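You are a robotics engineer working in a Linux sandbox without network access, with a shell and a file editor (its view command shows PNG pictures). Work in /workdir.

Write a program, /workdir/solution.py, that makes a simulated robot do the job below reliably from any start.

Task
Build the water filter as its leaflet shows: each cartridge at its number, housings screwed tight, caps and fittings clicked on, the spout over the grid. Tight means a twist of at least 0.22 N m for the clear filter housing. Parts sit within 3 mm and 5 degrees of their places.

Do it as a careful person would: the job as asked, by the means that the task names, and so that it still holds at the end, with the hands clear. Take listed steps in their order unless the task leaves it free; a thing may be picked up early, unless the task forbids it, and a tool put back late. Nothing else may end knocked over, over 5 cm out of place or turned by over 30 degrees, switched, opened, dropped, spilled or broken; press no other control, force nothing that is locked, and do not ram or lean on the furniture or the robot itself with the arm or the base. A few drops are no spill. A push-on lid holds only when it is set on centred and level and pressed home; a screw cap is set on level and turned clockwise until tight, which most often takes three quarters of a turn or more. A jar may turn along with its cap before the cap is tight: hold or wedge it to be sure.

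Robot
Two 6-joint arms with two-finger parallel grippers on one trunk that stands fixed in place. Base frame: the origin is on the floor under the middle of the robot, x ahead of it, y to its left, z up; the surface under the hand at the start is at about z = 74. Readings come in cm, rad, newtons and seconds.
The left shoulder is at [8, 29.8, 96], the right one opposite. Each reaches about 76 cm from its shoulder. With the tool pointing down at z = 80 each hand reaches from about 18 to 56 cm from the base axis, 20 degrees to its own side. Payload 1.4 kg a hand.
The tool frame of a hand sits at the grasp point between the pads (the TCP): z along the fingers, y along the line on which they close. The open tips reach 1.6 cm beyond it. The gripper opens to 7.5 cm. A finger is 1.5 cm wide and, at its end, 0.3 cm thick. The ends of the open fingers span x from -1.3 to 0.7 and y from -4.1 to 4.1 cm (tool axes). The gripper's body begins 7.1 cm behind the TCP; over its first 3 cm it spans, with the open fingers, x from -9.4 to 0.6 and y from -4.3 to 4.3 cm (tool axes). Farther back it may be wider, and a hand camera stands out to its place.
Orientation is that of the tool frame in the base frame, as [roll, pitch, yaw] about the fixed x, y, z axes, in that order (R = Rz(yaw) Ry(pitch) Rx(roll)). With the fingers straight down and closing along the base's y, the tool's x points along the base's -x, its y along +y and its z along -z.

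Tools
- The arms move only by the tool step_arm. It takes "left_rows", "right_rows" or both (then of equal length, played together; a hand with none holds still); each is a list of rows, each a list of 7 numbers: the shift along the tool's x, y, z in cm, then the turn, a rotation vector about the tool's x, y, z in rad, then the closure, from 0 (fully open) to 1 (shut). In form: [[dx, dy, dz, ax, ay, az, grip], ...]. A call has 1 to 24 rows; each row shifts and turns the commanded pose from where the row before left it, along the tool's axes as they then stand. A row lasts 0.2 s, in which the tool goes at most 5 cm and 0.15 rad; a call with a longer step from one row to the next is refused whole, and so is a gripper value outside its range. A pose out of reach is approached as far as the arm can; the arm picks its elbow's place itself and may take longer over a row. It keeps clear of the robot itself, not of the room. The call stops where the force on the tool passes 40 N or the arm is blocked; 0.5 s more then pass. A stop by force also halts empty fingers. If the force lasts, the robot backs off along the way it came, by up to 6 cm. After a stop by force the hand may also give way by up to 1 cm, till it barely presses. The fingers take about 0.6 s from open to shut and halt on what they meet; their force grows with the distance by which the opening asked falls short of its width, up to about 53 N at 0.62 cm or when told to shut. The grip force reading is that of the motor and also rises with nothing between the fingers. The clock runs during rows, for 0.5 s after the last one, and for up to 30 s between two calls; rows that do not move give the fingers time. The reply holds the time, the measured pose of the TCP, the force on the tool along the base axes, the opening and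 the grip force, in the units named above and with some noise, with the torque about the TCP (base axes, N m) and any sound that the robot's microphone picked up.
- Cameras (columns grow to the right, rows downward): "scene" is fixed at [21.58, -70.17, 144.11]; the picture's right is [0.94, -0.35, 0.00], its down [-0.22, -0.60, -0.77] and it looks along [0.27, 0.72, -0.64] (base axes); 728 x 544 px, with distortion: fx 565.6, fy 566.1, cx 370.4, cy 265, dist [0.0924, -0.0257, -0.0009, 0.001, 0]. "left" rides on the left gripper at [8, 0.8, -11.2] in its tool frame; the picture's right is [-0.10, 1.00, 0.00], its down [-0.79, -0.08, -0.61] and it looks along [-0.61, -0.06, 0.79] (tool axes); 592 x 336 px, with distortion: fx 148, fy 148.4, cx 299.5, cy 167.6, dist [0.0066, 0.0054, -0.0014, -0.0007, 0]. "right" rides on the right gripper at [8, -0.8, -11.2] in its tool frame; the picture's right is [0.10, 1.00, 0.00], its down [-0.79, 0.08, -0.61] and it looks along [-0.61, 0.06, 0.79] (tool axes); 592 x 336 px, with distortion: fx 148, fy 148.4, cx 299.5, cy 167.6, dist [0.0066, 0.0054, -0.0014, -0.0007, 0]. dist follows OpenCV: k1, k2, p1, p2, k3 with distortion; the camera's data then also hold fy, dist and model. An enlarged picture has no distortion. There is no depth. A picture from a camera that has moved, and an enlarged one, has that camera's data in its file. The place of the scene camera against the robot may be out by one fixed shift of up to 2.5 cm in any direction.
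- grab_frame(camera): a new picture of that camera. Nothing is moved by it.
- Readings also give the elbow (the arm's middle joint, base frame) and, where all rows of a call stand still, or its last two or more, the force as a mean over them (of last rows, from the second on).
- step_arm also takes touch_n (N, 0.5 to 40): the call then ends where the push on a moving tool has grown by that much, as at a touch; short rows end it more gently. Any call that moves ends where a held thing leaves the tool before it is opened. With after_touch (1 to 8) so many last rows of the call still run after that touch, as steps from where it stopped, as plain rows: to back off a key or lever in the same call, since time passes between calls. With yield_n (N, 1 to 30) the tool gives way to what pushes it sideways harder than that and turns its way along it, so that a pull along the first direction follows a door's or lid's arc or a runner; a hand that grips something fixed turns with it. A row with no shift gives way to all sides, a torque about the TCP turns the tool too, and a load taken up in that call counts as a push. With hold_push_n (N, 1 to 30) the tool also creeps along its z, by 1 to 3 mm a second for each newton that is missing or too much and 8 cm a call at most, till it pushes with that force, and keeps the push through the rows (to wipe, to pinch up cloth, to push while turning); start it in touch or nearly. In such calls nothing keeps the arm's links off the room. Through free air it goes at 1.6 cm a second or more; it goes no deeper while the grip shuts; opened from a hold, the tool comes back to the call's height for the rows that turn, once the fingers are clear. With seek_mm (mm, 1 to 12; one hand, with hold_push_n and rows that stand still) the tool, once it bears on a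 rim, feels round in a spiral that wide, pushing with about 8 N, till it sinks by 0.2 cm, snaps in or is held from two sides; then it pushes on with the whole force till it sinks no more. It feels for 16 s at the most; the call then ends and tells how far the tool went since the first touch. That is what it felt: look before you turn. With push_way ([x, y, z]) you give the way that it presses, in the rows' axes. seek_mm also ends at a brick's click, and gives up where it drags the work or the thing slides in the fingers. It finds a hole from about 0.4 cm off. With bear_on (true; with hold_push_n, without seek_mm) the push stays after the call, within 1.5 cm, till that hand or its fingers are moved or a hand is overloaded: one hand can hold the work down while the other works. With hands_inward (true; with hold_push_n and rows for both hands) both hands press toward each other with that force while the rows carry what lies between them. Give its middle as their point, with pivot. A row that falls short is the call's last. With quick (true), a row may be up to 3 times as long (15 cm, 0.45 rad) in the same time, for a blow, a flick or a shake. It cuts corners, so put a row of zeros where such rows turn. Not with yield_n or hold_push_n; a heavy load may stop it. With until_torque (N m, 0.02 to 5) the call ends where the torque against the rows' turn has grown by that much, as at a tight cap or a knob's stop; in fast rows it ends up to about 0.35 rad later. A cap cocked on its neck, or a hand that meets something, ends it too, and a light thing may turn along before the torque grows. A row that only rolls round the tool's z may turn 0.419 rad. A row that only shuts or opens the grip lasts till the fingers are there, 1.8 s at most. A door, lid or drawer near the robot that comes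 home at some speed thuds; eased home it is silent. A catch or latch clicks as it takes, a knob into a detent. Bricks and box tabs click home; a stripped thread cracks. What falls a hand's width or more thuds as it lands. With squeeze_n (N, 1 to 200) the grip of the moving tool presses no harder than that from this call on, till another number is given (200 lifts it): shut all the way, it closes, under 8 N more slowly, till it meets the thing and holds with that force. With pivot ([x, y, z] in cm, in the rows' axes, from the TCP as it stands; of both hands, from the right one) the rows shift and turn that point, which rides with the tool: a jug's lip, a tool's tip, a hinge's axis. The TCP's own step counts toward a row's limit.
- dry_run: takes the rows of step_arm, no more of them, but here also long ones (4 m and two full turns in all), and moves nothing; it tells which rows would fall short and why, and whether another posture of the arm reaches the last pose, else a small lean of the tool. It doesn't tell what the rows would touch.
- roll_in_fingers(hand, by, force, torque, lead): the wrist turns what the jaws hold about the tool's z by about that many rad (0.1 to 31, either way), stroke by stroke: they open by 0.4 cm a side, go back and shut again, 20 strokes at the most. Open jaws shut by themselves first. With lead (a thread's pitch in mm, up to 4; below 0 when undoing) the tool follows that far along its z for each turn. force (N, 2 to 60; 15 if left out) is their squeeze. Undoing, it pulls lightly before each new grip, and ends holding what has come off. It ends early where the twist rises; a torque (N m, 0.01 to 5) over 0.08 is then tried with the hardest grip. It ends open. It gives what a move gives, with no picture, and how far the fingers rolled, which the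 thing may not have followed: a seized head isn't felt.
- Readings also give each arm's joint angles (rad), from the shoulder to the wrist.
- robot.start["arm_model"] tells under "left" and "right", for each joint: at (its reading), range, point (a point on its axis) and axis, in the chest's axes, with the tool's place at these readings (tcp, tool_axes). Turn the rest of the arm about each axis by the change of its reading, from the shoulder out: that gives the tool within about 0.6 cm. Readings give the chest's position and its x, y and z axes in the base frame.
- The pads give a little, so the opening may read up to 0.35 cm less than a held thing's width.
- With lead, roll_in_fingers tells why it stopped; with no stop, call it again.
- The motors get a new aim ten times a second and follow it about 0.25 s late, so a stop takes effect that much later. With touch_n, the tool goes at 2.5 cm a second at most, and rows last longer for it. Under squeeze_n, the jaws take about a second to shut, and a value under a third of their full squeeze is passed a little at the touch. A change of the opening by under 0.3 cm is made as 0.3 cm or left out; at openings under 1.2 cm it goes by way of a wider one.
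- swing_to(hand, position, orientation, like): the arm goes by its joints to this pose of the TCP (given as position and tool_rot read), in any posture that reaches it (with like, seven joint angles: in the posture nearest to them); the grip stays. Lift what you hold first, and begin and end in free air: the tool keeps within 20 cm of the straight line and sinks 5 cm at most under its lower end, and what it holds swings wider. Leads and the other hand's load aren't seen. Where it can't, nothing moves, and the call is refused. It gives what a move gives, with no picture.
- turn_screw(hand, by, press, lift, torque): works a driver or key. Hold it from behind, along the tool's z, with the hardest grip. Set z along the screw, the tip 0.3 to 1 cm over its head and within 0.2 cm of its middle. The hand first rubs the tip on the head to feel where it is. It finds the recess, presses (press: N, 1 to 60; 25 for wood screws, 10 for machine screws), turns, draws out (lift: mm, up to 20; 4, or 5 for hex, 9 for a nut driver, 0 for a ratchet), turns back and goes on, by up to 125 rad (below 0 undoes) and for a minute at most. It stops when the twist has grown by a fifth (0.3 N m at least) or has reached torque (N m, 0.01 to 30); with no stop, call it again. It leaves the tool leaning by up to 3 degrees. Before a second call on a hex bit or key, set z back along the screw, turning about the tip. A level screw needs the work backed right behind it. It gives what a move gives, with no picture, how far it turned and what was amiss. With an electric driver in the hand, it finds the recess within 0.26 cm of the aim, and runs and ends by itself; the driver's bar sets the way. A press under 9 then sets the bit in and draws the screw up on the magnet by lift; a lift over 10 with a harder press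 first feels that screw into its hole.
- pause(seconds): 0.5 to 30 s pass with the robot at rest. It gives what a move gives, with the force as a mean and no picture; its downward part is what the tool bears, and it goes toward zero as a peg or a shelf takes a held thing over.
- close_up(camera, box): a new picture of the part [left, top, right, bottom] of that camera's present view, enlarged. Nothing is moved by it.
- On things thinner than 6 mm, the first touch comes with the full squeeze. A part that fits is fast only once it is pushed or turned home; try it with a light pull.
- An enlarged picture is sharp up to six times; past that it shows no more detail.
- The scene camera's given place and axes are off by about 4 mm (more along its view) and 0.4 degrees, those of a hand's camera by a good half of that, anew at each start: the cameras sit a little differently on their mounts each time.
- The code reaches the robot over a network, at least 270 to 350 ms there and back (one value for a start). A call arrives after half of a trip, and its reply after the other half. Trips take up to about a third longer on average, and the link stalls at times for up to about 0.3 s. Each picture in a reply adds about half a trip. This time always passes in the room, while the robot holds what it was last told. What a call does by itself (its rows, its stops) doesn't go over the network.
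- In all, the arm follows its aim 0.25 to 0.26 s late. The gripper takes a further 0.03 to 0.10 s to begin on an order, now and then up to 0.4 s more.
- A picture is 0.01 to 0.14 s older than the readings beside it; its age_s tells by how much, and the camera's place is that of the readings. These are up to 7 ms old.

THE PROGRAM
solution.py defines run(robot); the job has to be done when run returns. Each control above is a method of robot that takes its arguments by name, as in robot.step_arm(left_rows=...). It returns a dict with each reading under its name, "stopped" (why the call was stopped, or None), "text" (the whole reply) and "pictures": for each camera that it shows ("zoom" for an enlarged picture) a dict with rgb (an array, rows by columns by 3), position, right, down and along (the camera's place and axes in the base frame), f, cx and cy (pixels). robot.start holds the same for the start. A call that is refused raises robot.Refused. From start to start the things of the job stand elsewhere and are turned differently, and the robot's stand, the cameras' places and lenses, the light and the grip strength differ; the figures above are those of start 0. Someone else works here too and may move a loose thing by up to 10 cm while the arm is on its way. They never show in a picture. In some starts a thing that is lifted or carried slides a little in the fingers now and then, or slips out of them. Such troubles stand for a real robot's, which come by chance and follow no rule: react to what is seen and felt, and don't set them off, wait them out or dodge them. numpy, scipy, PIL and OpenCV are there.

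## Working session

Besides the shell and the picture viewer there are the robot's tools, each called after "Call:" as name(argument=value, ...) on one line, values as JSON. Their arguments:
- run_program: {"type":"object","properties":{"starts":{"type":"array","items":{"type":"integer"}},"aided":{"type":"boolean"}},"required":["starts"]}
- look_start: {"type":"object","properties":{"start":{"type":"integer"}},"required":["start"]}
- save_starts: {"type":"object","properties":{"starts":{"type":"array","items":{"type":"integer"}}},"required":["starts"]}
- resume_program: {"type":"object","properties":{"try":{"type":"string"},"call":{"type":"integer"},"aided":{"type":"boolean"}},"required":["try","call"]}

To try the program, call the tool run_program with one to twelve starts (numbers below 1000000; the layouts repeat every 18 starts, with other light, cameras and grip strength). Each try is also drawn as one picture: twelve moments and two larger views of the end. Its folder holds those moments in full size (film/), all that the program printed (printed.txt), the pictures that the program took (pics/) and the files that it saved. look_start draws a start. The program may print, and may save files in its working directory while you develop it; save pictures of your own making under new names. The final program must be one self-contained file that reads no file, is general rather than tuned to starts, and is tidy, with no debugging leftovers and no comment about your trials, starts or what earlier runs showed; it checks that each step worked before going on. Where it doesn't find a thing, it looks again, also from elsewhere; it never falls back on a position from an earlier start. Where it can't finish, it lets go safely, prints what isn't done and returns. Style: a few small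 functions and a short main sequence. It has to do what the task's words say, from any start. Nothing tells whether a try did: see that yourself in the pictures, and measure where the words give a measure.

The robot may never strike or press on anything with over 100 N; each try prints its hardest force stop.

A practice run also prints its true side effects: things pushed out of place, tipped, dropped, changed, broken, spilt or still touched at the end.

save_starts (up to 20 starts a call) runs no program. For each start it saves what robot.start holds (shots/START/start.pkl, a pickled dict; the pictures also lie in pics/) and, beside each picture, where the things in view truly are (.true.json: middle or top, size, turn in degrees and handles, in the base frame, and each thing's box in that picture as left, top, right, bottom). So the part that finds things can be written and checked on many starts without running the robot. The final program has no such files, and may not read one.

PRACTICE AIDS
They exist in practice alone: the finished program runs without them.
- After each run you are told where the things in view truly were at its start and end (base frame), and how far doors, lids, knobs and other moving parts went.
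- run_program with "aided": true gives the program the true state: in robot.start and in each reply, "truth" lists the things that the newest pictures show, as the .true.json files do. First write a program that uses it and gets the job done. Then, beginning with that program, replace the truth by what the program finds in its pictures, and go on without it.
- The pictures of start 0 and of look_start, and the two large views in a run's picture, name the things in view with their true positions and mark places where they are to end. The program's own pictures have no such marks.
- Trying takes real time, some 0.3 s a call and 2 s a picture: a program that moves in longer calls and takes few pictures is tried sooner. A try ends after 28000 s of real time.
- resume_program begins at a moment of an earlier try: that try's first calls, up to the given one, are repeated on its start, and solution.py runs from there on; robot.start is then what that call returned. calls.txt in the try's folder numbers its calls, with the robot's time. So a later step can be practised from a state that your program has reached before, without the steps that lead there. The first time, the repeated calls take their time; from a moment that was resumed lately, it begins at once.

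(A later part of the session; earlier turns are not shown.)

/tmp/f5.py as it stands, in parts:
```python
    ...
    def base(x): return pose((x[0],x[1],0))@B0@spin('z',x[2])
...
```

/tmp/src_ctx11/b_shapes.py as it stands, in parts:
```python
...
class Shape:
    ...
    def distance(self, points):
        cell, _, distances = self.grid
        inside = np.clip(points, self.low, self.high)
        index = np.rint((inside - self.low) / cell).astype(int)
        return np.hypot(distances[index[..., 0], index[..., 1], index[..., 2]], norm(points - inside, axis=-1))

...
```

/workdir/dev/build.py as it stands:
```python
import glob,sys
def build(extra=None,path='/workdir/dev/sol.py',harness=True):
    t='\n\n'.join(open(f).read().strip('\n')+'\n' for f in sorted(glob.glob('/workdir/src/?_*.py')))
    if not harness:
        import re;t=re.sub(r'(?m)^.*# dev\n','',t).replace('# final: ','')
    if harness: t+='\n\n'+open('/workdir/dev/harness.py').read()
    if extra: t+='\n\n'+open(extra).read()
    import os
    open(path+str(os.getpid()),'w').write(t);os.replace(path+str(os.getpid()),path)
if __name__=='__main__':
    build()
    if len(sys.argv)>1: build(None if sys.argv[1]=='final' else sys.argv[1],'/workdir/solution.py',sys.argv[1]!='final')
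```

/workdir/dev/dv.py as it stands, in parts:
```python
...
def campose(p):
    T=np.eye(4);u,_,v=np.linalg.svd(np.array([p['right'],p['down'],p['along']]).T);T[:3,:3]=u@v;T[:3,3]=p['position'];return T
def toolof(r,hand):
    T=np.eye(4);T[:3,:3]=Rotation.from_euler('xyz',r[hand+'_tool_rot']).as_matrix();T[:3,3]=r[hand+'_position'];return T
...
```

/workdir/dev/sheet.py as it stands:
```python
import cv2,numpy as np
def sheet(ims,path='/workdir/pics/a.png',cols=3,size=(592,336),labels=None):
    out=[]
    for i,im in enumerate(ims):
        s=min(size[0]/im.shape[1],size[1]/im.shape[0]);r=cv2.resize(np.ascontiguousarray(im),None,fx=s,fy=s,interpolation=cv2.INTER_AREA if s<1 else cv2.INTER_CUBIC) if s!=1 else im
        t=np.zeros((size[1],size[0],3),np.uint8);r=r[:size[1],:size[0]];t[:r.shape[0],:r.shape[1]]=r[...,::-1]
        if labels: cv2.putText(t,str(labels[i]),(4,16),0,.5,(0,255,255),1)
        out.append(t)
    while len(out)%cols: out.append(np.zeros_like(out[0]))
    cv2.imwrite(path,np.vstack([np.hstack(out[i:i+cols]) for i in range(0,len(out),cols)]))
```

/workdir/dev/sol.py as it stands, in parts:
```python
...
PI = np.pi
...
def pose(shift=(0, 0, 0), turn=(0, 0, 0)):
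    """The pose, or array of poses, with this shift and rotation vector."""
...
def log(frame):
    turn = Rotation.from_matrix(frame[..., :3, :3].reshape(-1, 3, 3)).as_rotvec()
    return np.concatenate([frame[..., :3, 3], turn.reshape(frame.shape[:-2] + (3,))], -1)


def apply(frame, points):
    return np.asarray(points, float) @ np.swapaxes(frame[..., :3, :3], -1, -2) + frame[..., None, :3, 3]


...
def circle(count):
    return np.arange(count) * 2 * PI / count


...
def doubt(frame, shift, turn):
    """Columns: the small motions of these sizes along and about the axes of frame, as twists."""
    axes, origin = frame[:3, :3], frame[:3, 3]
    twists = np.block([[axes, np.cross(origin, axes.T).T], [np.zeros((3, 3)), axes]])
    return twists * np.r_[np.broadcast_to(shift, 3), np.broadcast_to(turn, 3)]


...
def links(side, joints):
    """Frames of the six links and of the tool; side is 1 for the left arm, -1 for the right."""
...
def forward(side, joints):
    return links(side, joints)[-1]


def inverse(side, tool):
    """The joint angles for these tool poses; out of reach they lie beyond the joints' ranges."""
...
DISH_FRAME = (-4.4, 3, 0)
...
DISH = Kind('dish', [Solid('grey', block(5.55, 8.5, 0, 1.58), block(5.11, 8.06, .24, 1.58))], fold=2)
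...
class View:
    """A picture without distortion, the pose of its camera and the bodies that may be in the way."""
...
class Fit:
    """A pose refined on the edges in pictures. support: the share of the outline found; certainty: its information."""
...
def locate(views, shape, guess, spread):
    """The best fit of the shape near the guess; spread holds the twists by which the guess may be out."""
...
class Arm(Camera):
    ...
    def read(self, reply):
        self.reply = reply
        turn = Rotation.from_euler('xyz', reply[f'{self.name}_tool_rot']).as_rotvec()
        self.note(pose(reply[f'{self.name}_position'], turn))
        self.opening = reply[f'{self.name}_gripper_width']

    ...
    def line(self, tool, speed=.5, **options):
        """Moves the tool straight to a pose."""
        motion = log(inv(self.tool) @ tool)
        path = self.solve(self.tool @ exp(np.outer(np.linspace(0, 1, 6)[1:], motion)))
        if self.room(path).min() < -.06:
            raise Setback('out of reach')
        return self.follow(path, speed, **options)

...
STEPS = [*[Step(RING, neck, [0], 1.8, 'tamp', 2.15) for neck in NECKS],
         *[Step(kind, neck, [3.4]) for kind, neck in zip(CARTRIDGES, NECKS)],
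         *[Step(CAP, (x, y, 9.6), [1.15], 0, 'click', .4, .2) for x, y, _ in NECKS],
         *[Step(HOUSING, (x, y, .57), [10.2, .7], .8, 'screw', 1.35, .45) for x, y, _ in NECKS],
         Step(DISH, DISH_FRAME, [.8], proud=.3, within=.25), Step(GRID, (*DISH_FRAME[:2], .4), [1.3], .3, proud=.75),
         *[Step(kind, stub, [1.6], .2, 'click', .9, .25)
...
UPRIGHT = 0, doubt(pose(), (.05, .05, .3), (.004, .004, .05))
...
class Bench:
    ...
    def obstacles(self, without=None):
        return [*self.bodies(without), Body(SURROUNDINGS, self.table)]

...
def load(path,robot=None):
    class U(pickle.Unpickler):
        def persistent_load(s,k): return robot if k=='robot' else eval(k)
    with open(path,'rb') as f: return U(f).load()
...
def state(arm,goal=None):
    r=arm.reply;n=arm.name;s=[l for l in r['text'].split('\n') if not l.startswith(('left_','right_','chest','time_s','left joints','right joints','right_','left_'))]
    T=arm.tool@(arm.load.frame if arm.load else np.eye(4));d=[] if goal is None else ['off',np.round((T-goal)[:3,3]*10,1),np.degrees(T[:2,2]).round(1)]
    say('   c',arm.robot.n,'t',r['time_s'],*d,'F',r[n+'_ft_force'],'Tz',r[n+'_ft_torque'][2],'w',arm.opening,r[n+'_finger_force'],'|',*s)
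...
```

View /workdir/pics/a.png

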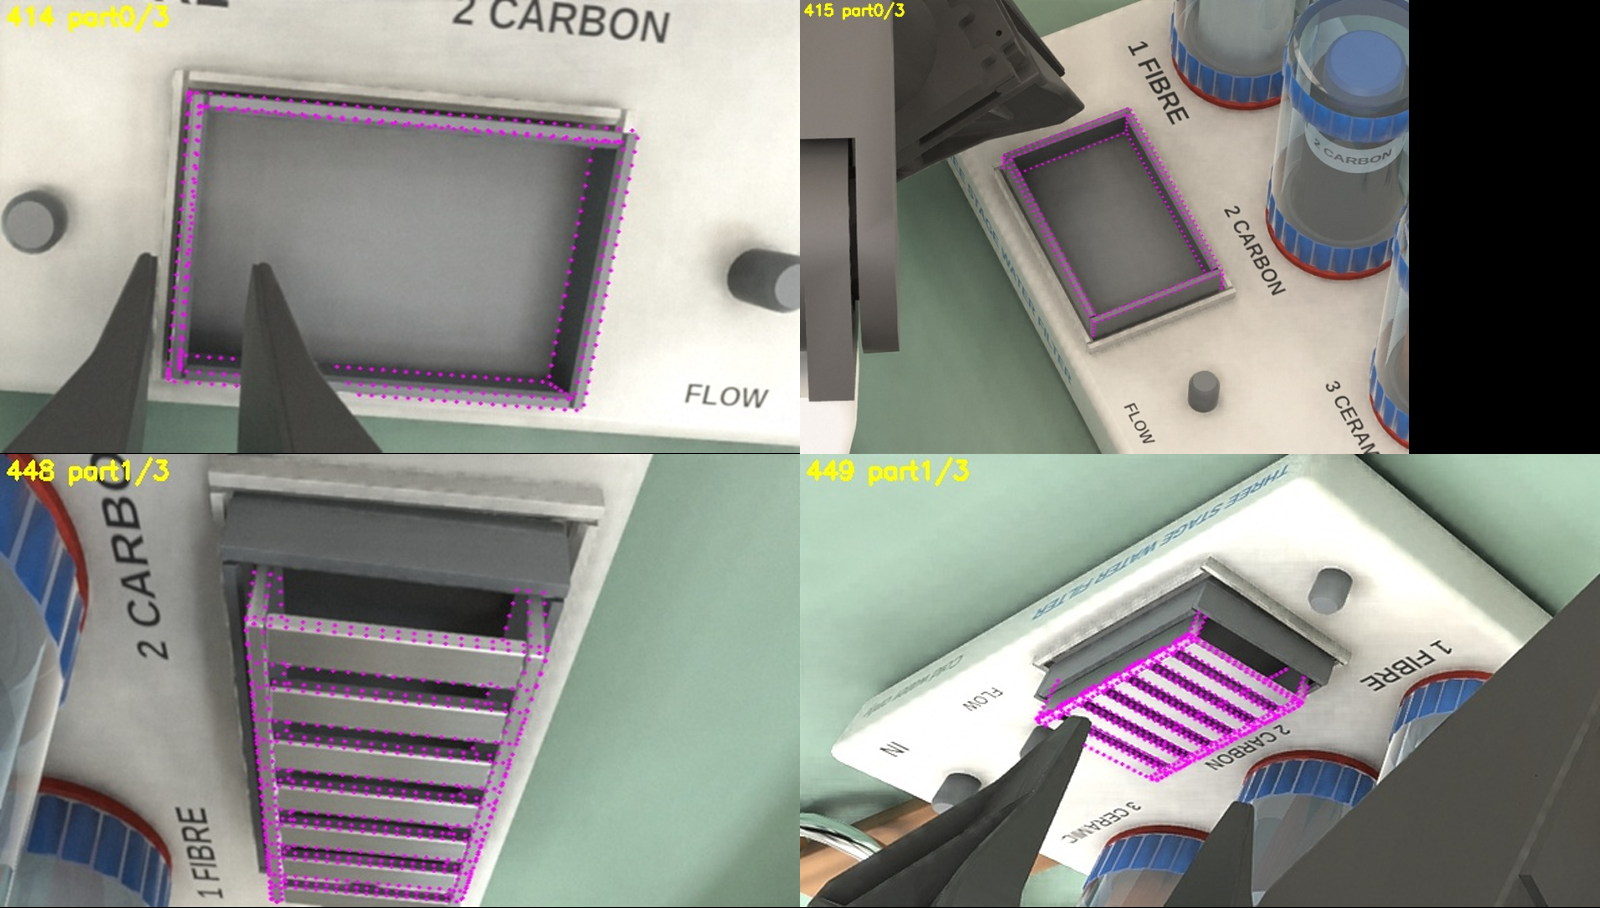

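```bash
cd /workdir; cat > /tmp/t2.py <<'E'
exec(open('/workdir/dev/dv.py').read())
import glob
for d,ids in (('038_start27',(409,414)),):
  for i in ids:
    tag,vs,shape,guess,frame=load(f'/workdir/runs/{d}/fit{i:03d}.pkl')
    for name,spread in (('upright',UPRIGHT[1]),('tilt',doubt(pose(),(.1,.1,.2),(.05,.05,.03)))):
      for k in range(3):
        f=locate(vs,shape,guess,spread);print(i,name,round(f.support,2),round(f.found),log(inv(guess)@f.frame)*(10,10,10,57,57,57),[ (lambda g:(round(g.support,2)))(Fit([v],shape,f.frame,f.frame,spread*.001)) for v in vs])
# dish in the pictures taken while the grid was carried
bench,n,k=load('/workdir/runs/038_start27/state846.pkl')
for i in (420,422,425,427,440,442,445,447):
    tag,vs,shape,guess,frame=load(f'/workdir/runs/038_start27/fit{i:03d}.pkl')
    g=frame@pose(DISH_FRAME)
    f=locate(vs,DISH,g,doubt(pose(),(.1,.1,.2),(.05,.05,.03)));print(i,tag,round(f.support,2),round(f.found),log(inv(g)@f.frame)*(10,10,10,57,57,57))
E
python /tmp/t2.py
```

```text
409 upright 0.75 368 [-0.02   0.239 -0.019  0.044  0.018  0.015] [np.float64(0.73), np.float64(0.79)]
409 upright 0.75 368 [-0.02   0.238 -0.017  0.044  0.018  0.015] [np.float64(0.73), np.float64(0.79)]
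409 upright 0.75 368 [-0.02   0.238 -0.017  0.044  0.018  0.015] [np.float64(0.73), np.float64(0.79)]
409 tilt 0.77 375 [-0.063  0.291 -0.174  0.316  0.183  0.003] [np.float64(0.75), np.float64(0.79)]
409 tilt 0.77 376 [-0.063  0.292 -0.176  0.32   0.184  0.003] [np.float64(0.75), np.float64(0.79)]
409 tilt 0.77 375 [-0.063  0.291 -0.173  0.317  0.183  0.003] [np.float64(0.75), np.float64(0.79)]
414 upright 0.6 366 [0.73  0.154 0.746 0.041 0.048 0.279] [np.float64(0.63), np.float64(0.56)]
414 upright 0.6 366 [0.73  0.154 0.746 0.041 0.048 0.279] [np.float64(0.63), np.float64(0.56)]
414 upright 0.6 367 [0.743 0.152 0.751 0.036 0.046 0.306] [np.float64(0.63), np.float64(0.56)]
414 tilt 0.67 399 [ 0.851  0.458  0.096  1.036 -0.297  0.198] [np.float64(0.65), np.float64(0.67)]
414 tilt 0.67 399 [ 0.851  0.458  0.096  1.036 -0.297  0.198] [np.float64(0.65), np.float64(0.67)]
414 tilt 0.67 399 [ 0.851  0.458  0.096  1.036 -0.297  0.198] [np.float64(0.65), np.float64(0.67)]
420 base by right 0.75 232 [-0.37   0.303  0.357  0.374 -0.217 -0.406]
422 base by left 0.61 180 [-0.37  -0.159 -0.554  0.455  0.657  0.246]
425 base by right 0.71 121 [-0.16   0.912  1.606  1.51  -0.037  0.03 ]
427 base by left 0.64 153 [-0.015 -0.343  1.525  0.822 -1.776  0.241]
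440 base by right 0.69 156 [ 0.337 -0.5   -1.038 -1.338 -0.495 -0.674]
442 base by left 0.69 147 [0.212 0.117 0.046 1.57  2.253 0.346]
445 base by right 0.69 200 [ 1.026  0.406  0.973 -0.494  1.615  0.615]
447 base by left 0.74 153 [ 1.32  -0.004  2.553  1.013  1.639  0.192]
```

```bash
cd /workdir; cat > /tmp/t3.py <<'E'
exec(open('/workdir/dev/dv.py').read())
import glob,re
for d,c in (('036_start19',314),('038_start27',923),('038_start29',949)):
    st=max(int(re.findall(r'state(\d+)',f)[0]) for f in glob.glob(f'/workdir/runs/{d}/state*.pkl') if int(re.findall(r'state(\d+)',f)[0])<c)
    bench,n,k=load(f'/workdir/runs/{d}/state{st}.pkl');M=np.loadtxt(f'/workdir/runs/{d}/moves.txt');m=M[M[:,0]==c][0]
    arm=bench.arms[int(m[1]<0)];print(d,'step',k,'goal',m[12:18],'got',m[18:24])
    L=pose(arm.shift)@np.array(links(arm.side,m[18:24]))
    print(' links',[f[:3,3].round(1).tolist() for f in L]);print(' base',bench.base.frame[:3,3],'leaflet',bench.loose[0].frame[:3,3],bench.loose[0].shape.name)
    for name,P in (('fore',apply(L[2],[(x,0,6*x/24.5) for x in np.linspace(0,24.5,9)])),('link4',apply(L[3],[(x,0,0) for x in (0,3.7,7.4)])),('link6',apply(L[5],[(x,0,0) for x in (0,3,6,9)]))):
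        for b in bench.obstacles():
            dist=b.shape.distance(apply(inv(b.frame),P))
            if dist.min()<7: print('  ',name,getattr(b.shape,'name','base/sur'),dist.round(1),P[dist.argmin()].round(1))
E
python /tmp/t3.py; cat src/b_shapes.py | sed -n 1,164p | grep -n -A22 "def distance\|def grid"
```

```text
036_start19 step 7 goal [-0.032  0.796  1.685  1.16   0.53   0.132] got [-0.039  0.798  1.67   1.164  0.529  0.131]
 links [[6.2, 29.7, 95.9], [8.2, 29.6, 95.9], [27.1, 28.9, 114.3], [47.1, 28.1, 98.9], [43.6, 28.3, 92.4], [43.6, 28.3, 92.4], [32.5, 20.8, 81.5]]
 base [43.586 -7.362 77.434] leaflet [ 65.249 -15.105  73.92 ] leaflet
038_start27 step 14 goal [0.228 0.547 2.054 0.998 0.056 0.228] got [0.224 0.553 2.039 0.999 0.047 0.213]
 links [[6.1, -30.1, 95.8], [8.0, -29.6, 95.8], [21.6, -26.6, 118.2], [39.0, -22.6, 100.5], [35.9, -23.3, 93.8], [35.9, -23.3, 93.8], [25.0, -25.6, 80.7]]
 base [37.055  1.252 77.41 ] leaflet [55.735 -0.325 74.055] leaflet
038_start29 step 15 goal [ 0.496  0.993  1.274  1.444  0.266 -0.844] got [ 0.494  0.971  1.246  1.431  0.277 -0.835]
 links [[6.1, -30.0, 95.9], [7.8, -29.0, 95.9], [27.0, -18.7, 110.8], [47.4, -7.7, 100.8], [44.3, -9.4, 94.4], [44.3, -9.4, 94.4], [39.2, -20.9, 82.6]]
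 base [47.342  6.799 77.585] leaflet [67.047  1.241 74.071] leaflet
129:    def grid(self):
130-        """Cell size, and for each cell the number of its solid (0 for none) and the distance to the shape."""
131-        cell = max(.1, (self.high - self.low).prod() ** (1 / 3) / 90)
132-        owner = np.zeros(np.rint((self.high - self.low) / cell).astype(int) + 1, np.uint8)
133-        for number, solid in enumerate(self.solids, 1):
134-            first, last = (np.rint((f(solid.points, 0) - self.low) / cell).astype(int) for f in (np.min, np.max))
135-            for layer in range(first[2], last[2] + 1):
136-                index = np.mgrid[first[0]:last[0] + 1, first[1]:last[1] + 1, layer:layer + 1].reshape(3, -1).T
137-                owner[tuple(index[solid.holds(self.low + index * cell, cell / 2)].T)] = number
138-        return cell, owner, (ndimage.distance_transform_edt(owner == 0) * cell).astype(np.float32)
139-
140:    def distance(self, points):
141-        cell, _, distances = self.grid
142-        inside = np.clip(points, self.low, self.high)
143-        index = np.rint((inside - self.low) / cell).astype(int)
144-        return np.hypot(distances[index[..., 0], index[..., 1], index[..., 2]], norm(points - inside, axis=-1))
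145-
146-    @cached_property
147-    def skin(self):
148-        """Points spread evenly over the shape's edges."""
149-        return scatter(self.edges[:, 0], 90, .5)
150-
151-
152-class Body:
153-    """A shape at a pose."""
154-
155-    def __init__(self, shape, frame):
156-        self.shape, self.frame = shape, frame
157-
158-    @property
159-    def middle(self):
160-        return apply(self.frame, [self.shape.middle])[0]
161-
162-    def hides(self, points, eye, margin):
```

```bash
cd /workdir; grep -E "^ *(948|949|950|951)\b" runs/038_start29/calls.txt | cut -c1-300; cat > /tmp/t4.py <<'E'
exec(open('/workdir/dev/dv.py').read())
import glob
# all end poses with a strongly backward pitch, and whether they leant
rows=[]
for d in sorted(glob.glob('/workdir/runs/03[3-8]*')):
    try: M=np.loadtxt(d+'/moves.txt')
    except Exception: continue
    lean={int(l.split()[0]) for l in open(d+'/calls.log') if 'leant' in l}
    for m in M:
        j=m[18:24];p=j[1]+j[2]+j[3]-PI/2
        T=forward(m[1],j);L=links(m[1],j)
        if p>1.9 and T[2,3]<90: rows.append((round(p,2),d[14:],int(m[0]),int(m[1]),j.round(2).tolist(),T[:3,3].round(1).tolist(),'LEANT' if int(m[0]) in lean else ''))
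print(len(rows))
for r in sorted(rows)[::-1][:40]: print(*r)
E
python /tmp/t4.py
```

```text
948 2114.4 s close_up
949 2120.2 s step_arm
950 2120.6 s close_up
951 2122.3 s step_arm
160
2.43 038_start27 905 -1 [-0.07, 0.86, 1.74, 1.39, -0.0, -1.12] [26.1, -35.3, 80.9] 
2.39 037_start23 814 -1 [0.83, 0.86, 1.63, 1.47, 0.13, -1.36] [26.9, -16.6, 82.2] 
2.33 038_start27 338 1 [-0.18, 0.7, 1.77, 1.44, -0.2, -1.59] [27.6, 25.0, 83.1] 
2.32 036_start19 353 1 [-0.8, 0.67, 1.85, 1.37, -0.14, 1.71] [26.3, 18.8, 82.8] 
2.24 037_start39 401 1 [0.1, 0.75, 1.87, 1.18, -0.22, 1.03] [26.6, 39.3, 80.4] 
2.23 037_start22 385 1 [0.08, 0.83, 1.71, 1.26, -0.3, 1.14] [30.6, 40.8, 80.6] 
2.22 038_start27 808 -1 [0.11, 0.76, 1.66, 1.36, -0.7, -0.75] [30.0, -18.9, 84.9] 
2.21 037_start23 881 -1 [0.14, 0.69, 1.74, 1.35, 0.1, -1.32] [31.0, -32.4, 83.4] 
2.21 033_start9 121 -1 [0.43, 0.65, 1.91, 1.22, 0.45, -1.86] [33.6, -29.7, 82.6] 
2.2 033_start9 153 -1 [0.34, 0.57, 2.12, 1.08, 0.25, -0.63] [23.4, -30.9, 82.4] 
2.18 034_start28 1071 1 [-0.36, 0.61, 1.92, 1.22, -0.13, 1.35] [28.7, 28.3, 82.6] 
2.17 036_start19 1019 -1 [-0.37, 0.79, 1.66, 1.28, -0.64, -0.88] [32.7, -32.7, 82.0] 
2.16 037_start39 772 -1 [0.41, 0.83, 1.59, 1.31, -0.55, -0.83] [28.3, -13.9, 81.8] 
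2.16 036_start18 346 1 [-0.92, 0.96, 1.39, 1.39, -0.43, -0.18] [28.6, 10.8, 81.8] 
2.16 035_start51 1128 -1 [0.63, 0.74, 1.8, 1.19, 0.51, -1.63] [35.4, -23.4, 82.2] 
2.16 033_start7 319 -1 [1.0, 1.03, 1.34, 1.36, 0.83, -0.87] [37.0, -8.6, 84.5] 
2.15 037_start22 341 1 [-0.17, 0.55, 1.95, 1.23, -0.1, 1.6] [29.2, 32.1, 83.0] 
2.14 038_start27 372 1 [0.14, 0.58, 1.81, 1.33, -0.43, -1.88] [30.9, 36.7, 83.2] 
2.14 033_start9 335 1 [-1.19, 0.72, 1.77, 1.22, -0.9, 0.92] [30.8, 8.8, 89.0] 
2.13 037_start23 347 1 [-0.51, 0.57, 1.88, 1.26, -0.52, -1.6] [29.0, 22.2, 82.9] 
2.12 037_start39 847 -1 [0.53, 0.6, 1.77, 1.32, 0.05, -1.46] [30.6, -21.6, 84.4] 
2.11 037_start23 460 1 [-0.8, 0.64, 2.08, 0.96, -0.48, 0.66] [26.8, 22.9, 81.1] 
2.1 038_start29 951 -1 [0.49, 0.97, 1.24, 1.47, 0.28, -0.83] [38.7, -21.3, 83.3] LEANT
2.09 038_start30 1082 -1 [-0.21, 0.89, 1.36, 1.41, -0.13, 1.25] [39.1, -30.7, 82.3] 
2.09 037_start23 462 1 [-0.78, 0.75, 2.09, 0.82, -0.49, 0.68] [27.2, 23.6, 77.4] 
2.09 036_start19 312 1 [-0.89, 0.91, 1.38, 1.37, -0.28, -0.24] [27.4, 9.1, 82.2] 
2.08 038_start30 505 1 [-0.17, 0.67, 1.65, 1.33, 0.24, -1.61] [33.8, 17.0, 84.7] 
2.08 038_start29 953 -1 [0.5, 0.94, 1.16, 1.55, 0.27, -0.82] [39.4, -20.4, 86.1] 
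2.08 038_start29 949 -1 [0.49, 0.97, 1.25, 1.43, 0.28, -0.84] [39.1, -20.9, 82.7] LEANT
2.08 038_start29 414 1 [-0.7, 0.68, 2.01, 0.96, -0.54, 0.75] [30.0, 24.2, 81.1] 
2.08 037_start23 464 1 [-0.78, 0.64, 2.11, 0.9, -0.5, 0.69] [27.3, 23.6, 80.3] 
2.08 036_start19 283 1 [-0.89, 0.71, 1.51, 1.44, 0.14, 1.87] [27.2, 6.6, 84.2] 
2.07 038_start27 1015 -1 [0.01, 0.49, 2.01, 1.13, -0.69, -1.22] [27.6, -22.5, 83.7] 
2.07 037_start23 345 1 [0.05, 0.53, 1.9, 1.21, -0.11, -1.44] [29.9, 28.7, 83.1] 
2.07 037_start22 260 1 [0.06, 0.67, 1.62, 1.36, 0.53, 0.5] [32.8, 25.1, 87.2] 
2.07 033_start7 181 -1 [-0.16, 0.84, 1.44, 1.36, -0.29, -0.83] [35.8, -33.0, 82.5] 
2.06 038_start27 920 -1 [0.89, 0.61, 1.98, 1.04, 0.48, -0.14] [25.5, -18.8, 82.7] 
2.06 038_start27 303 1 [-0.99, 1.02, 1.16, 1.46, -0.12, -0.37] [24.4, 2.6, 81.6] 
2.06 037_start39 866 -1 [-0.37, 0.46, 2.1, 1.07, -0.68, -1.13] [27.1, -30.2, 83.2] 
2.06 037_start23 707 1 [0.05, 0.84, 1.62, 1.17, 0.46, -0.28] [34.3, 22.9, 81.2] 
```

```bash
cd /workdir; cat > /tmp/t5.py <<'E'
exec(open('/workdir/dev/dv.py').read())
ims=[]
for s,cam,hand in ((0,'scene','right'),(3,'scene','right'),(0,'left','right'),(5,'right','left')):
    S=pickle.load(open(f'/workdir/shots/{s}/start.pkl','rb'));p=S['pictures'][cam];v=View(p,campose(p));side=1 if hand=='left' else -1
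    j=inverse(side,toolof(S,hand));L=links(side,j);z=5
    im=cv2.resize(p['rgb'],None,fx=z,fy=z,interpolation=cv2.INTER_CUBIC)
    K=np.array([[p['f'],0,p['cx']],[0,p.get('fy',p['f']),p['cy']],[0,0,1]])
    def px(P):
        q=apply(inv(v.camera),P);return (cv2.projectPoints(q,np.zeros(3),np.zeros(3),K,np.array(p['dist']))[0][:,0]+.5)*z
    pts=px(np.array([f[:3,3] for f in L]))
    for a,b in zip(pts,pts[1:]): cv2.line(im,tuple(a.astype(int)),tuple(b.astype(int)),(255,255,0),2)
    for u in px(apply(L[3],[(7.4,0,k) for k in range(0,13,2)])): cv2.circle(im,tuple(u.astype(int)),4,(255,0,255),-1)
    for u in px(apply(L[3],[(7.4,k,0) for k in range(-6,7,2)])): cv2.circle(im,tuple(u.astype(int)),3,(0,255,255),-1)
    c=pts[4].astype(int);c=np.clip(c,(400,400),np.array(im.shape[1::-1])-400);ims.append(im[c[1]-400:c[1]+400,c[0]-400:c[0]+400])
cv2.imwrite('/workdir/pics/a.png',np.vstack([np.hstack(ims[:2]),np.hstack(ims[2:])])[...,::-1])
E
python /tmp/t5.py
```

```text
Traceback (most recent call last):
  File "/tmp/t5.py", line 11, in <module>
    for a,b in zip(pts,pts[1:]): cv2.line(im,tuple(a.astype(int)),tuple(b.astype(int)),(255,255,0),2)
                                 ~~~~~~~~^^^^^^^^^^^^^^^^^^^^^^^^^^^^^^^^^^^^^^^^^^^^^^^^^^^^^^^^^^^^
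cv2.error: OpenCV(4.12.0) :-1: error: (-5:Bad argument) in function 'line'
> Overload resolution failed:
>  - Can't parse 'pt2'. Sequence item with index 0 has a wrong type
>  - Can't parse 'pt2'. Sequence item with index 0 has a wrong type
```

View /workdir/pics/a.png

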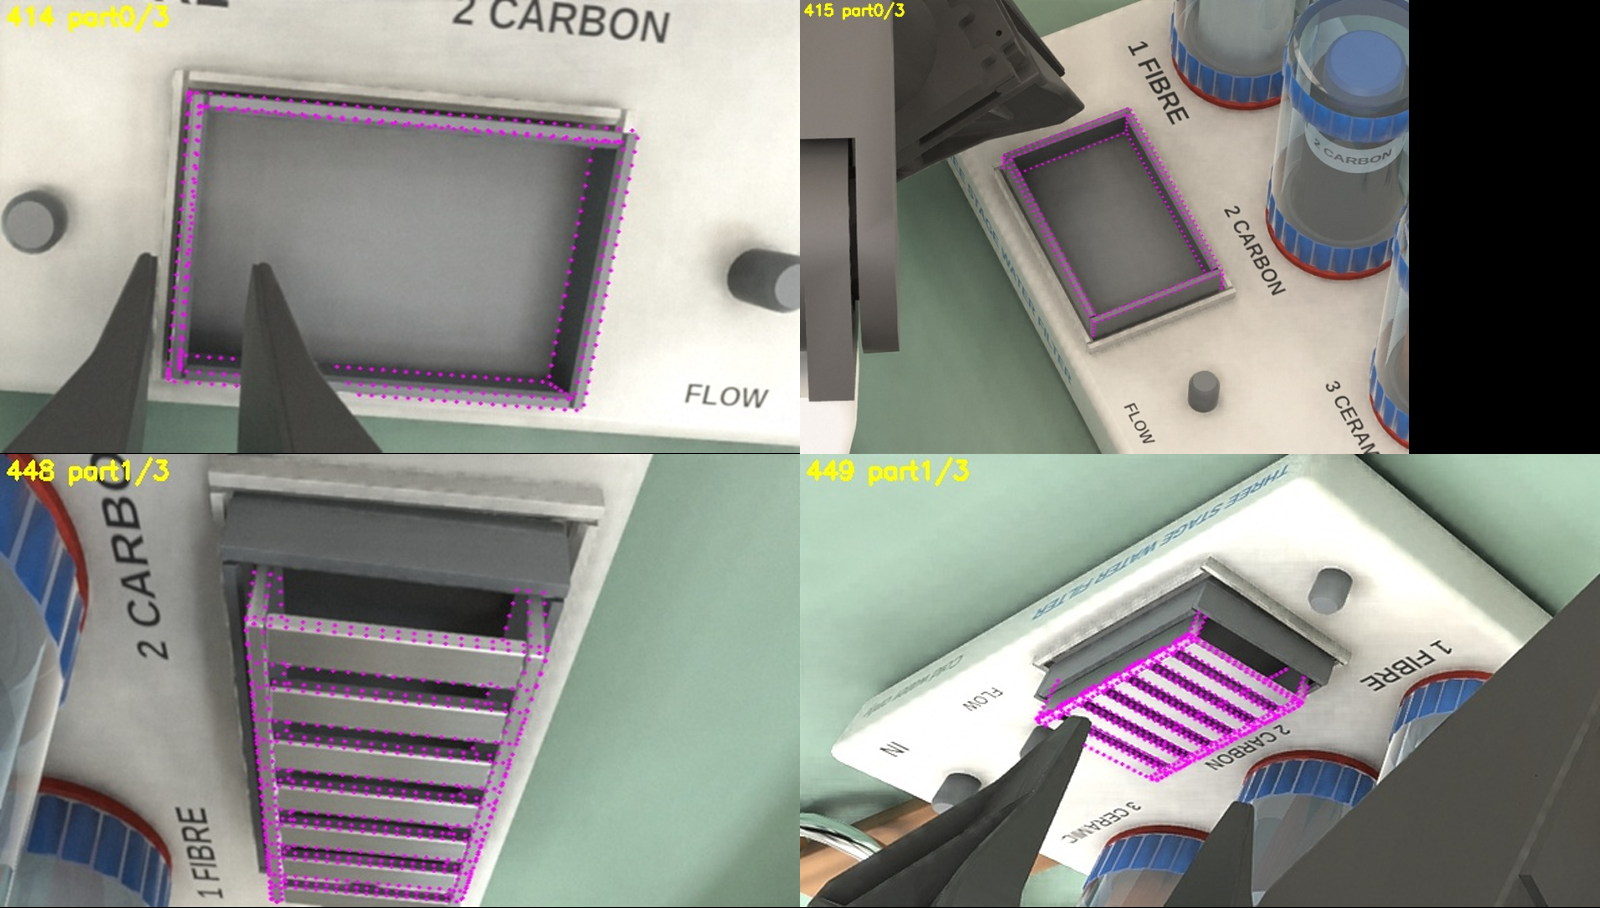

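```bash
cd /workdir; sed -i 's/return (cv2.projectPoints(\(.*\))\[0\]\[:,0\]+.5)\*z/return np.clip((cv2.projectPoints(\1)[0][:,0]+.5)*z,-9000,9000)/' /tmp/t5.py; sed -i "s/for a,b in zip(pts,pts\[1:\])/for a,b in zip(pts[3:],pts[4:])/" /tmp/t5.py; python /tmp/t5.py && echo ok
```

```text
ok
```

View /workdir/pics/a.png

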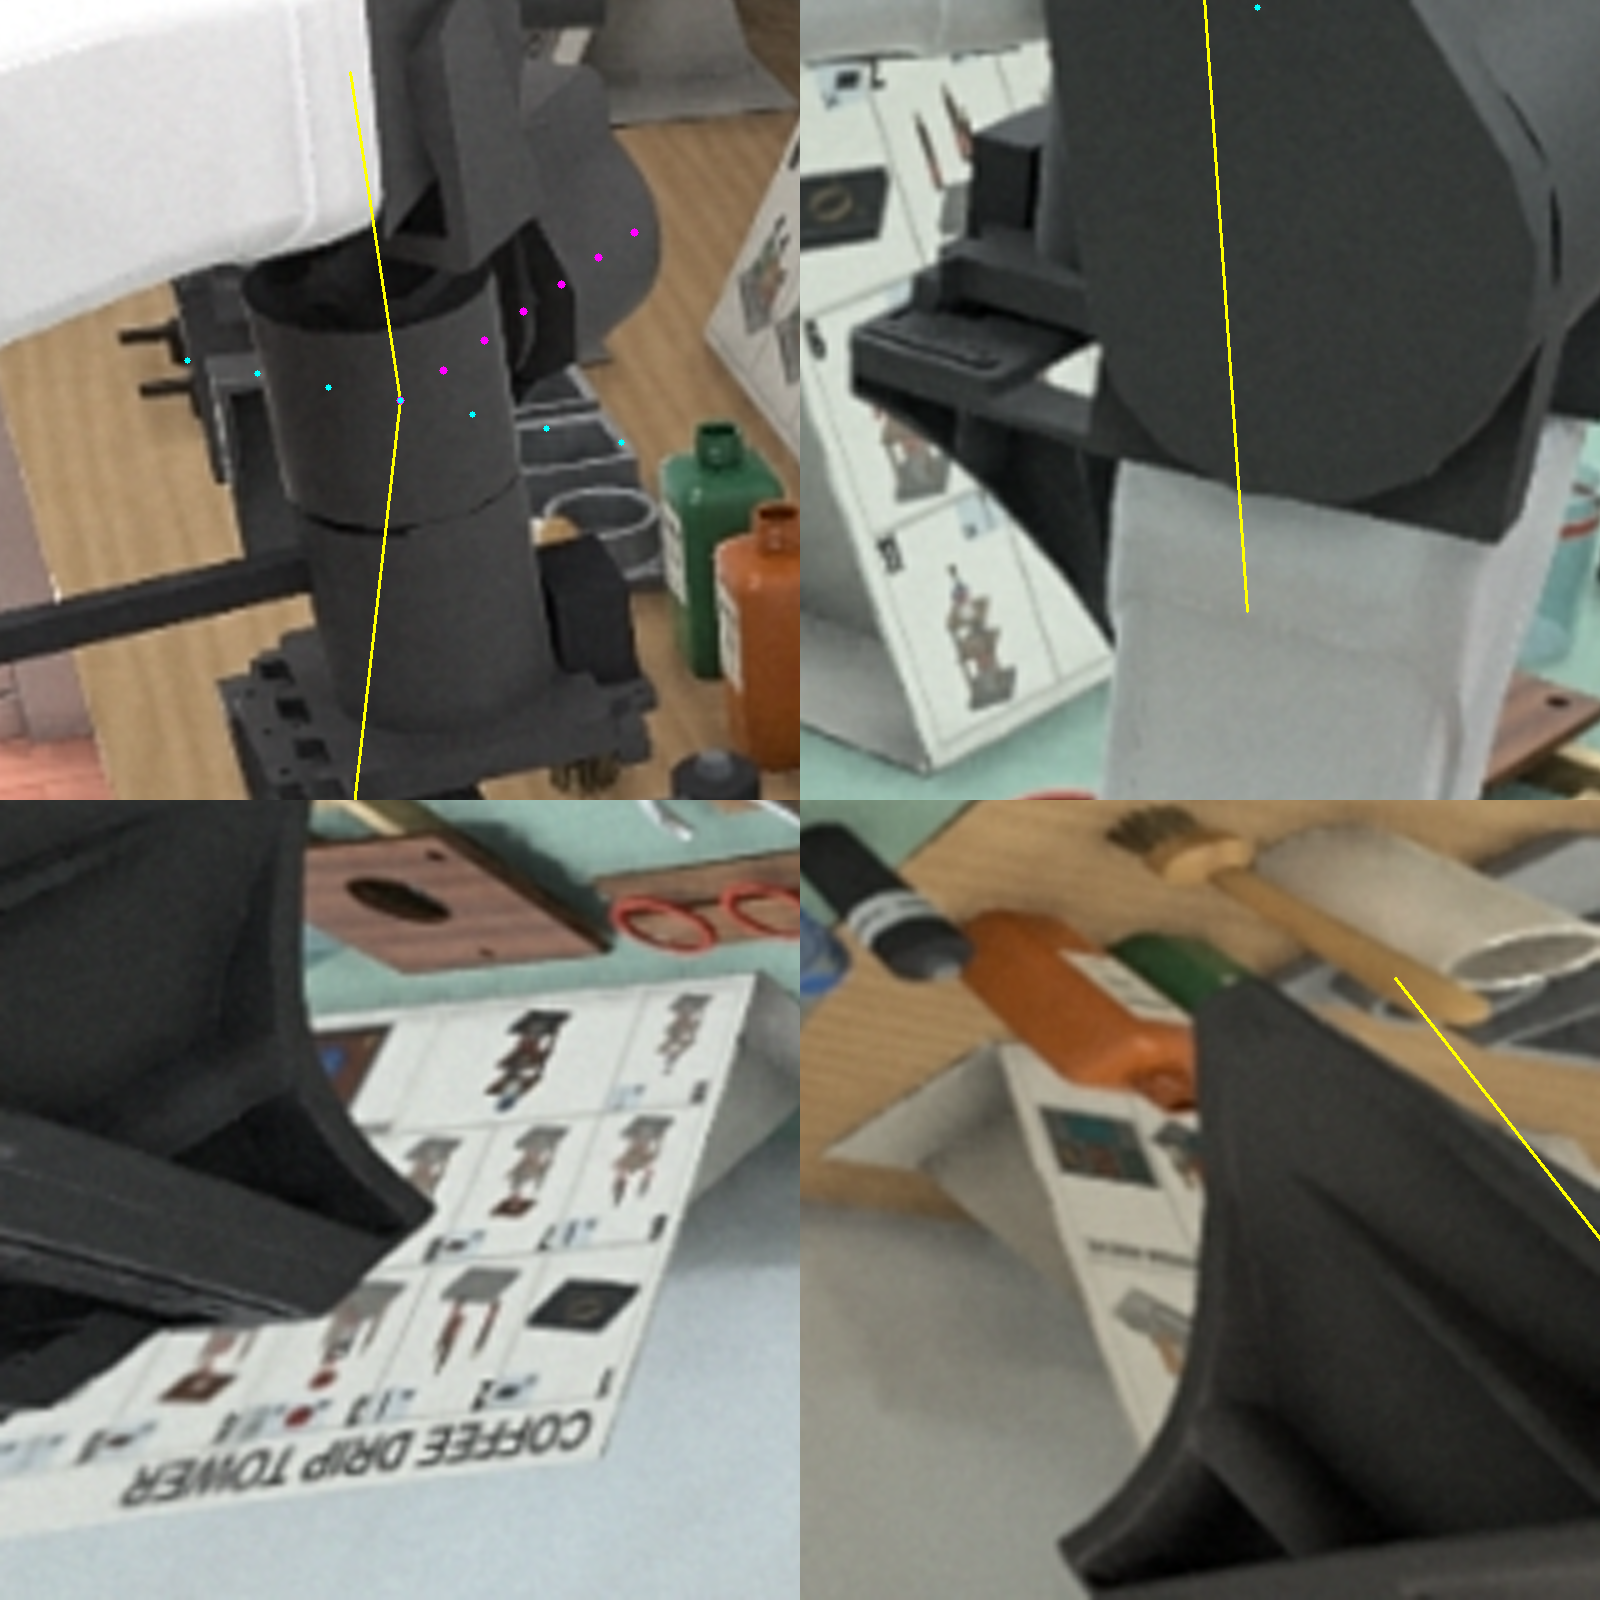

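```bash
cd /workdir; cat > /tmp/t6.py <<'E'
exec(open('/workdir/dev/dv.py').read())
import glob,re
out=[]
for d in sorted(glob.glob('/workdir/runs/03[5-8]*')):
    M=np.loadtxt(d+'/moves.txt');lean={int(l.split()[0]) for l in open(d+'/calls.log') if 'leant' in l}
    sts=sorted(int(re.findall(r'state(\d+)',f)[0]) for f in glob.glob(d+'/state*.pkl'))
    for a,b in zip(sts,sts[1:]+[9999]):
        bench,n,k=load(f'{d}/state{a}.pkl');ob=[o for o in bench.obstacles() if o.shape is not STEPS[k].kind]
        for m in M[(M[:,0]>a)&(M[:,0]<=b)]:
            arm=bench.arms[int(m[1]<0)];j=m[12:18] if int(m[0]) in lean else m[18:24]
            W=pose(arm.shift)@links(arm.side,j)[3];P=apply(W,[(7.4,0,4),(7.4,0,7),(0,0,0)])
            D=np.array([o.shape.distance(apply(inv(o.frame),P)) for o in ob]);i=D.min(1).argmin()
            out.append((D.min(0).round(1).tolist(),d[14:],int(m[0]),k,getattr(ob[i].shape,'name','base' if i==0 else 'sur'),P[1].round(1).tolist(),'LEANT' if int(m[0]) in lean else ''))
out.sort(key=lambda r:min(r[0]))
for r in out[:30]+[r for r in out[30:] if r[-1]]: print(*r)
E
python /tmp/t6.py
```

```text
[4.5, 1.3, 10.5] 038_start29 140 2 sur [61.0, -39.0, 92.6] 
[4.4, 1.7, 11.4] 037_start23 133 2 sur [56.1, -41.5, 94.2] 
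[3.9, 1.7, 11.7] 037_start23 134 2 sur [56.5, -41.4, 94.4] 
[3.9, 2.1, 11.9] 036_start19 131 2 sur [58.9, -49.4, 94.9] 
[4.2, 2.2, 10.1] 038_start29 949 15 base [48.9, -6.8, 89.2] LEANT
[5.1, 2.5, 12.6] 038_start29 142 2 sur [61.0, -38.9, 95.5] 
[5.7, 2.6, 11.3] 038_start30 246 2 sur [60.6, -38.5, 91.9] 
[5.7, 2.6, 11.3] 038_start30 247 2 sur [60.6, -39.0, 91.8] 
[5.6, 2.7, 11.7] 035_start38 716 11 base [52.7, 14.8, 89.5] 
[5.8, 2.7, 12.8] 038_start30 249 2 sur [60.8, -39.1, 94.3] 
[5.6, 2.9, 12.7] 038_start29 858 14 base [46.7, 15.9, 91.2] 
[4.7, 3.0, 13.0] 036_start19 314 7 housing [49.4, 28.3, 88.9] LEANT
[5.1, 3.2, 10.1] 037_start22 523 10 sur [42.7, 58.2, 93.0] 
[4.5, 3.2, 10.3] 038_start27 532 10 sur [39.3, 47.2, 93.0] 
[4.5, 3.2, 9.4] 038_start27 537 10 sur [39.3, 47.1, 92.0] 
[6.3, 3.6, 13.8] 038_start30 244 2 sur [60.8, -39.0, 95.8] 
[5.7, 3.8, 8.7] 037_start22 525 10 sur [43.5, 57.7, 89.2] 
[5.7, 3.8, 9.9] 037_start22 527 10 sur [43.4, 57.5, 91.9] 
[5.1, 3.8, 7.7] 038_start27 534 10 sur [39.2, 46.6, 89.3] 
[5.1, 3.8, 7.6] 038_start27 535 10 sur [39.2, 46.9, 89.1] 
[5.4, 3.8, 13.8] 038_start29 138 2 sur [61.2, -39.8, 96.9] 
[6.6, 3.9, 13.9] 035_start38 718 11 base [52.7, 14.7, 92.3] 
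[4.5, 4.2, 8.2] 038_start30 886 11 sur [63.2, 53.7, 94.9] 
[4.5, 4.2, 8.3] 038_start30 887 11 sur [63.1, 53.6, 95.0] 
[5.4, 4.3, 13.8] 036_start19 133 2 sur [59.0, -49.5, 97.5] 
[5.4, 4.3, 13.9] 037_start23 136 2 sur [56.4, -41.3, 97.4] 
[4.5, 4.3, 8.3] 038_start30 885 11 sur [63.2, 53.6, 95.2] 
[5.8, 4.4, 11.9] 038_start27 666 11 leaflet [64.4, 25.7, 97.3] 
[5.5, 4.4, 12.0] 038_start27 671 11 leaflet [64.8, 25.8, 97.6] 
[5.1, 4.4, 8.2] 038_start30 908 11 sur [59.0, 53.1, 95.5] 
[11.1, 8.4, 17.4] 038_start29 951 15 sur [54.6, -37.9, 96.8] LEANT
[11.1, 10.2, 15.4] 038_start27 923 14 base [41.6, -21.9, 90.6] LEANT
[22.5, 22.3, 30.1] 036_start19 316 7 sur [44.5, 44.2, 115.6] LEANT
```

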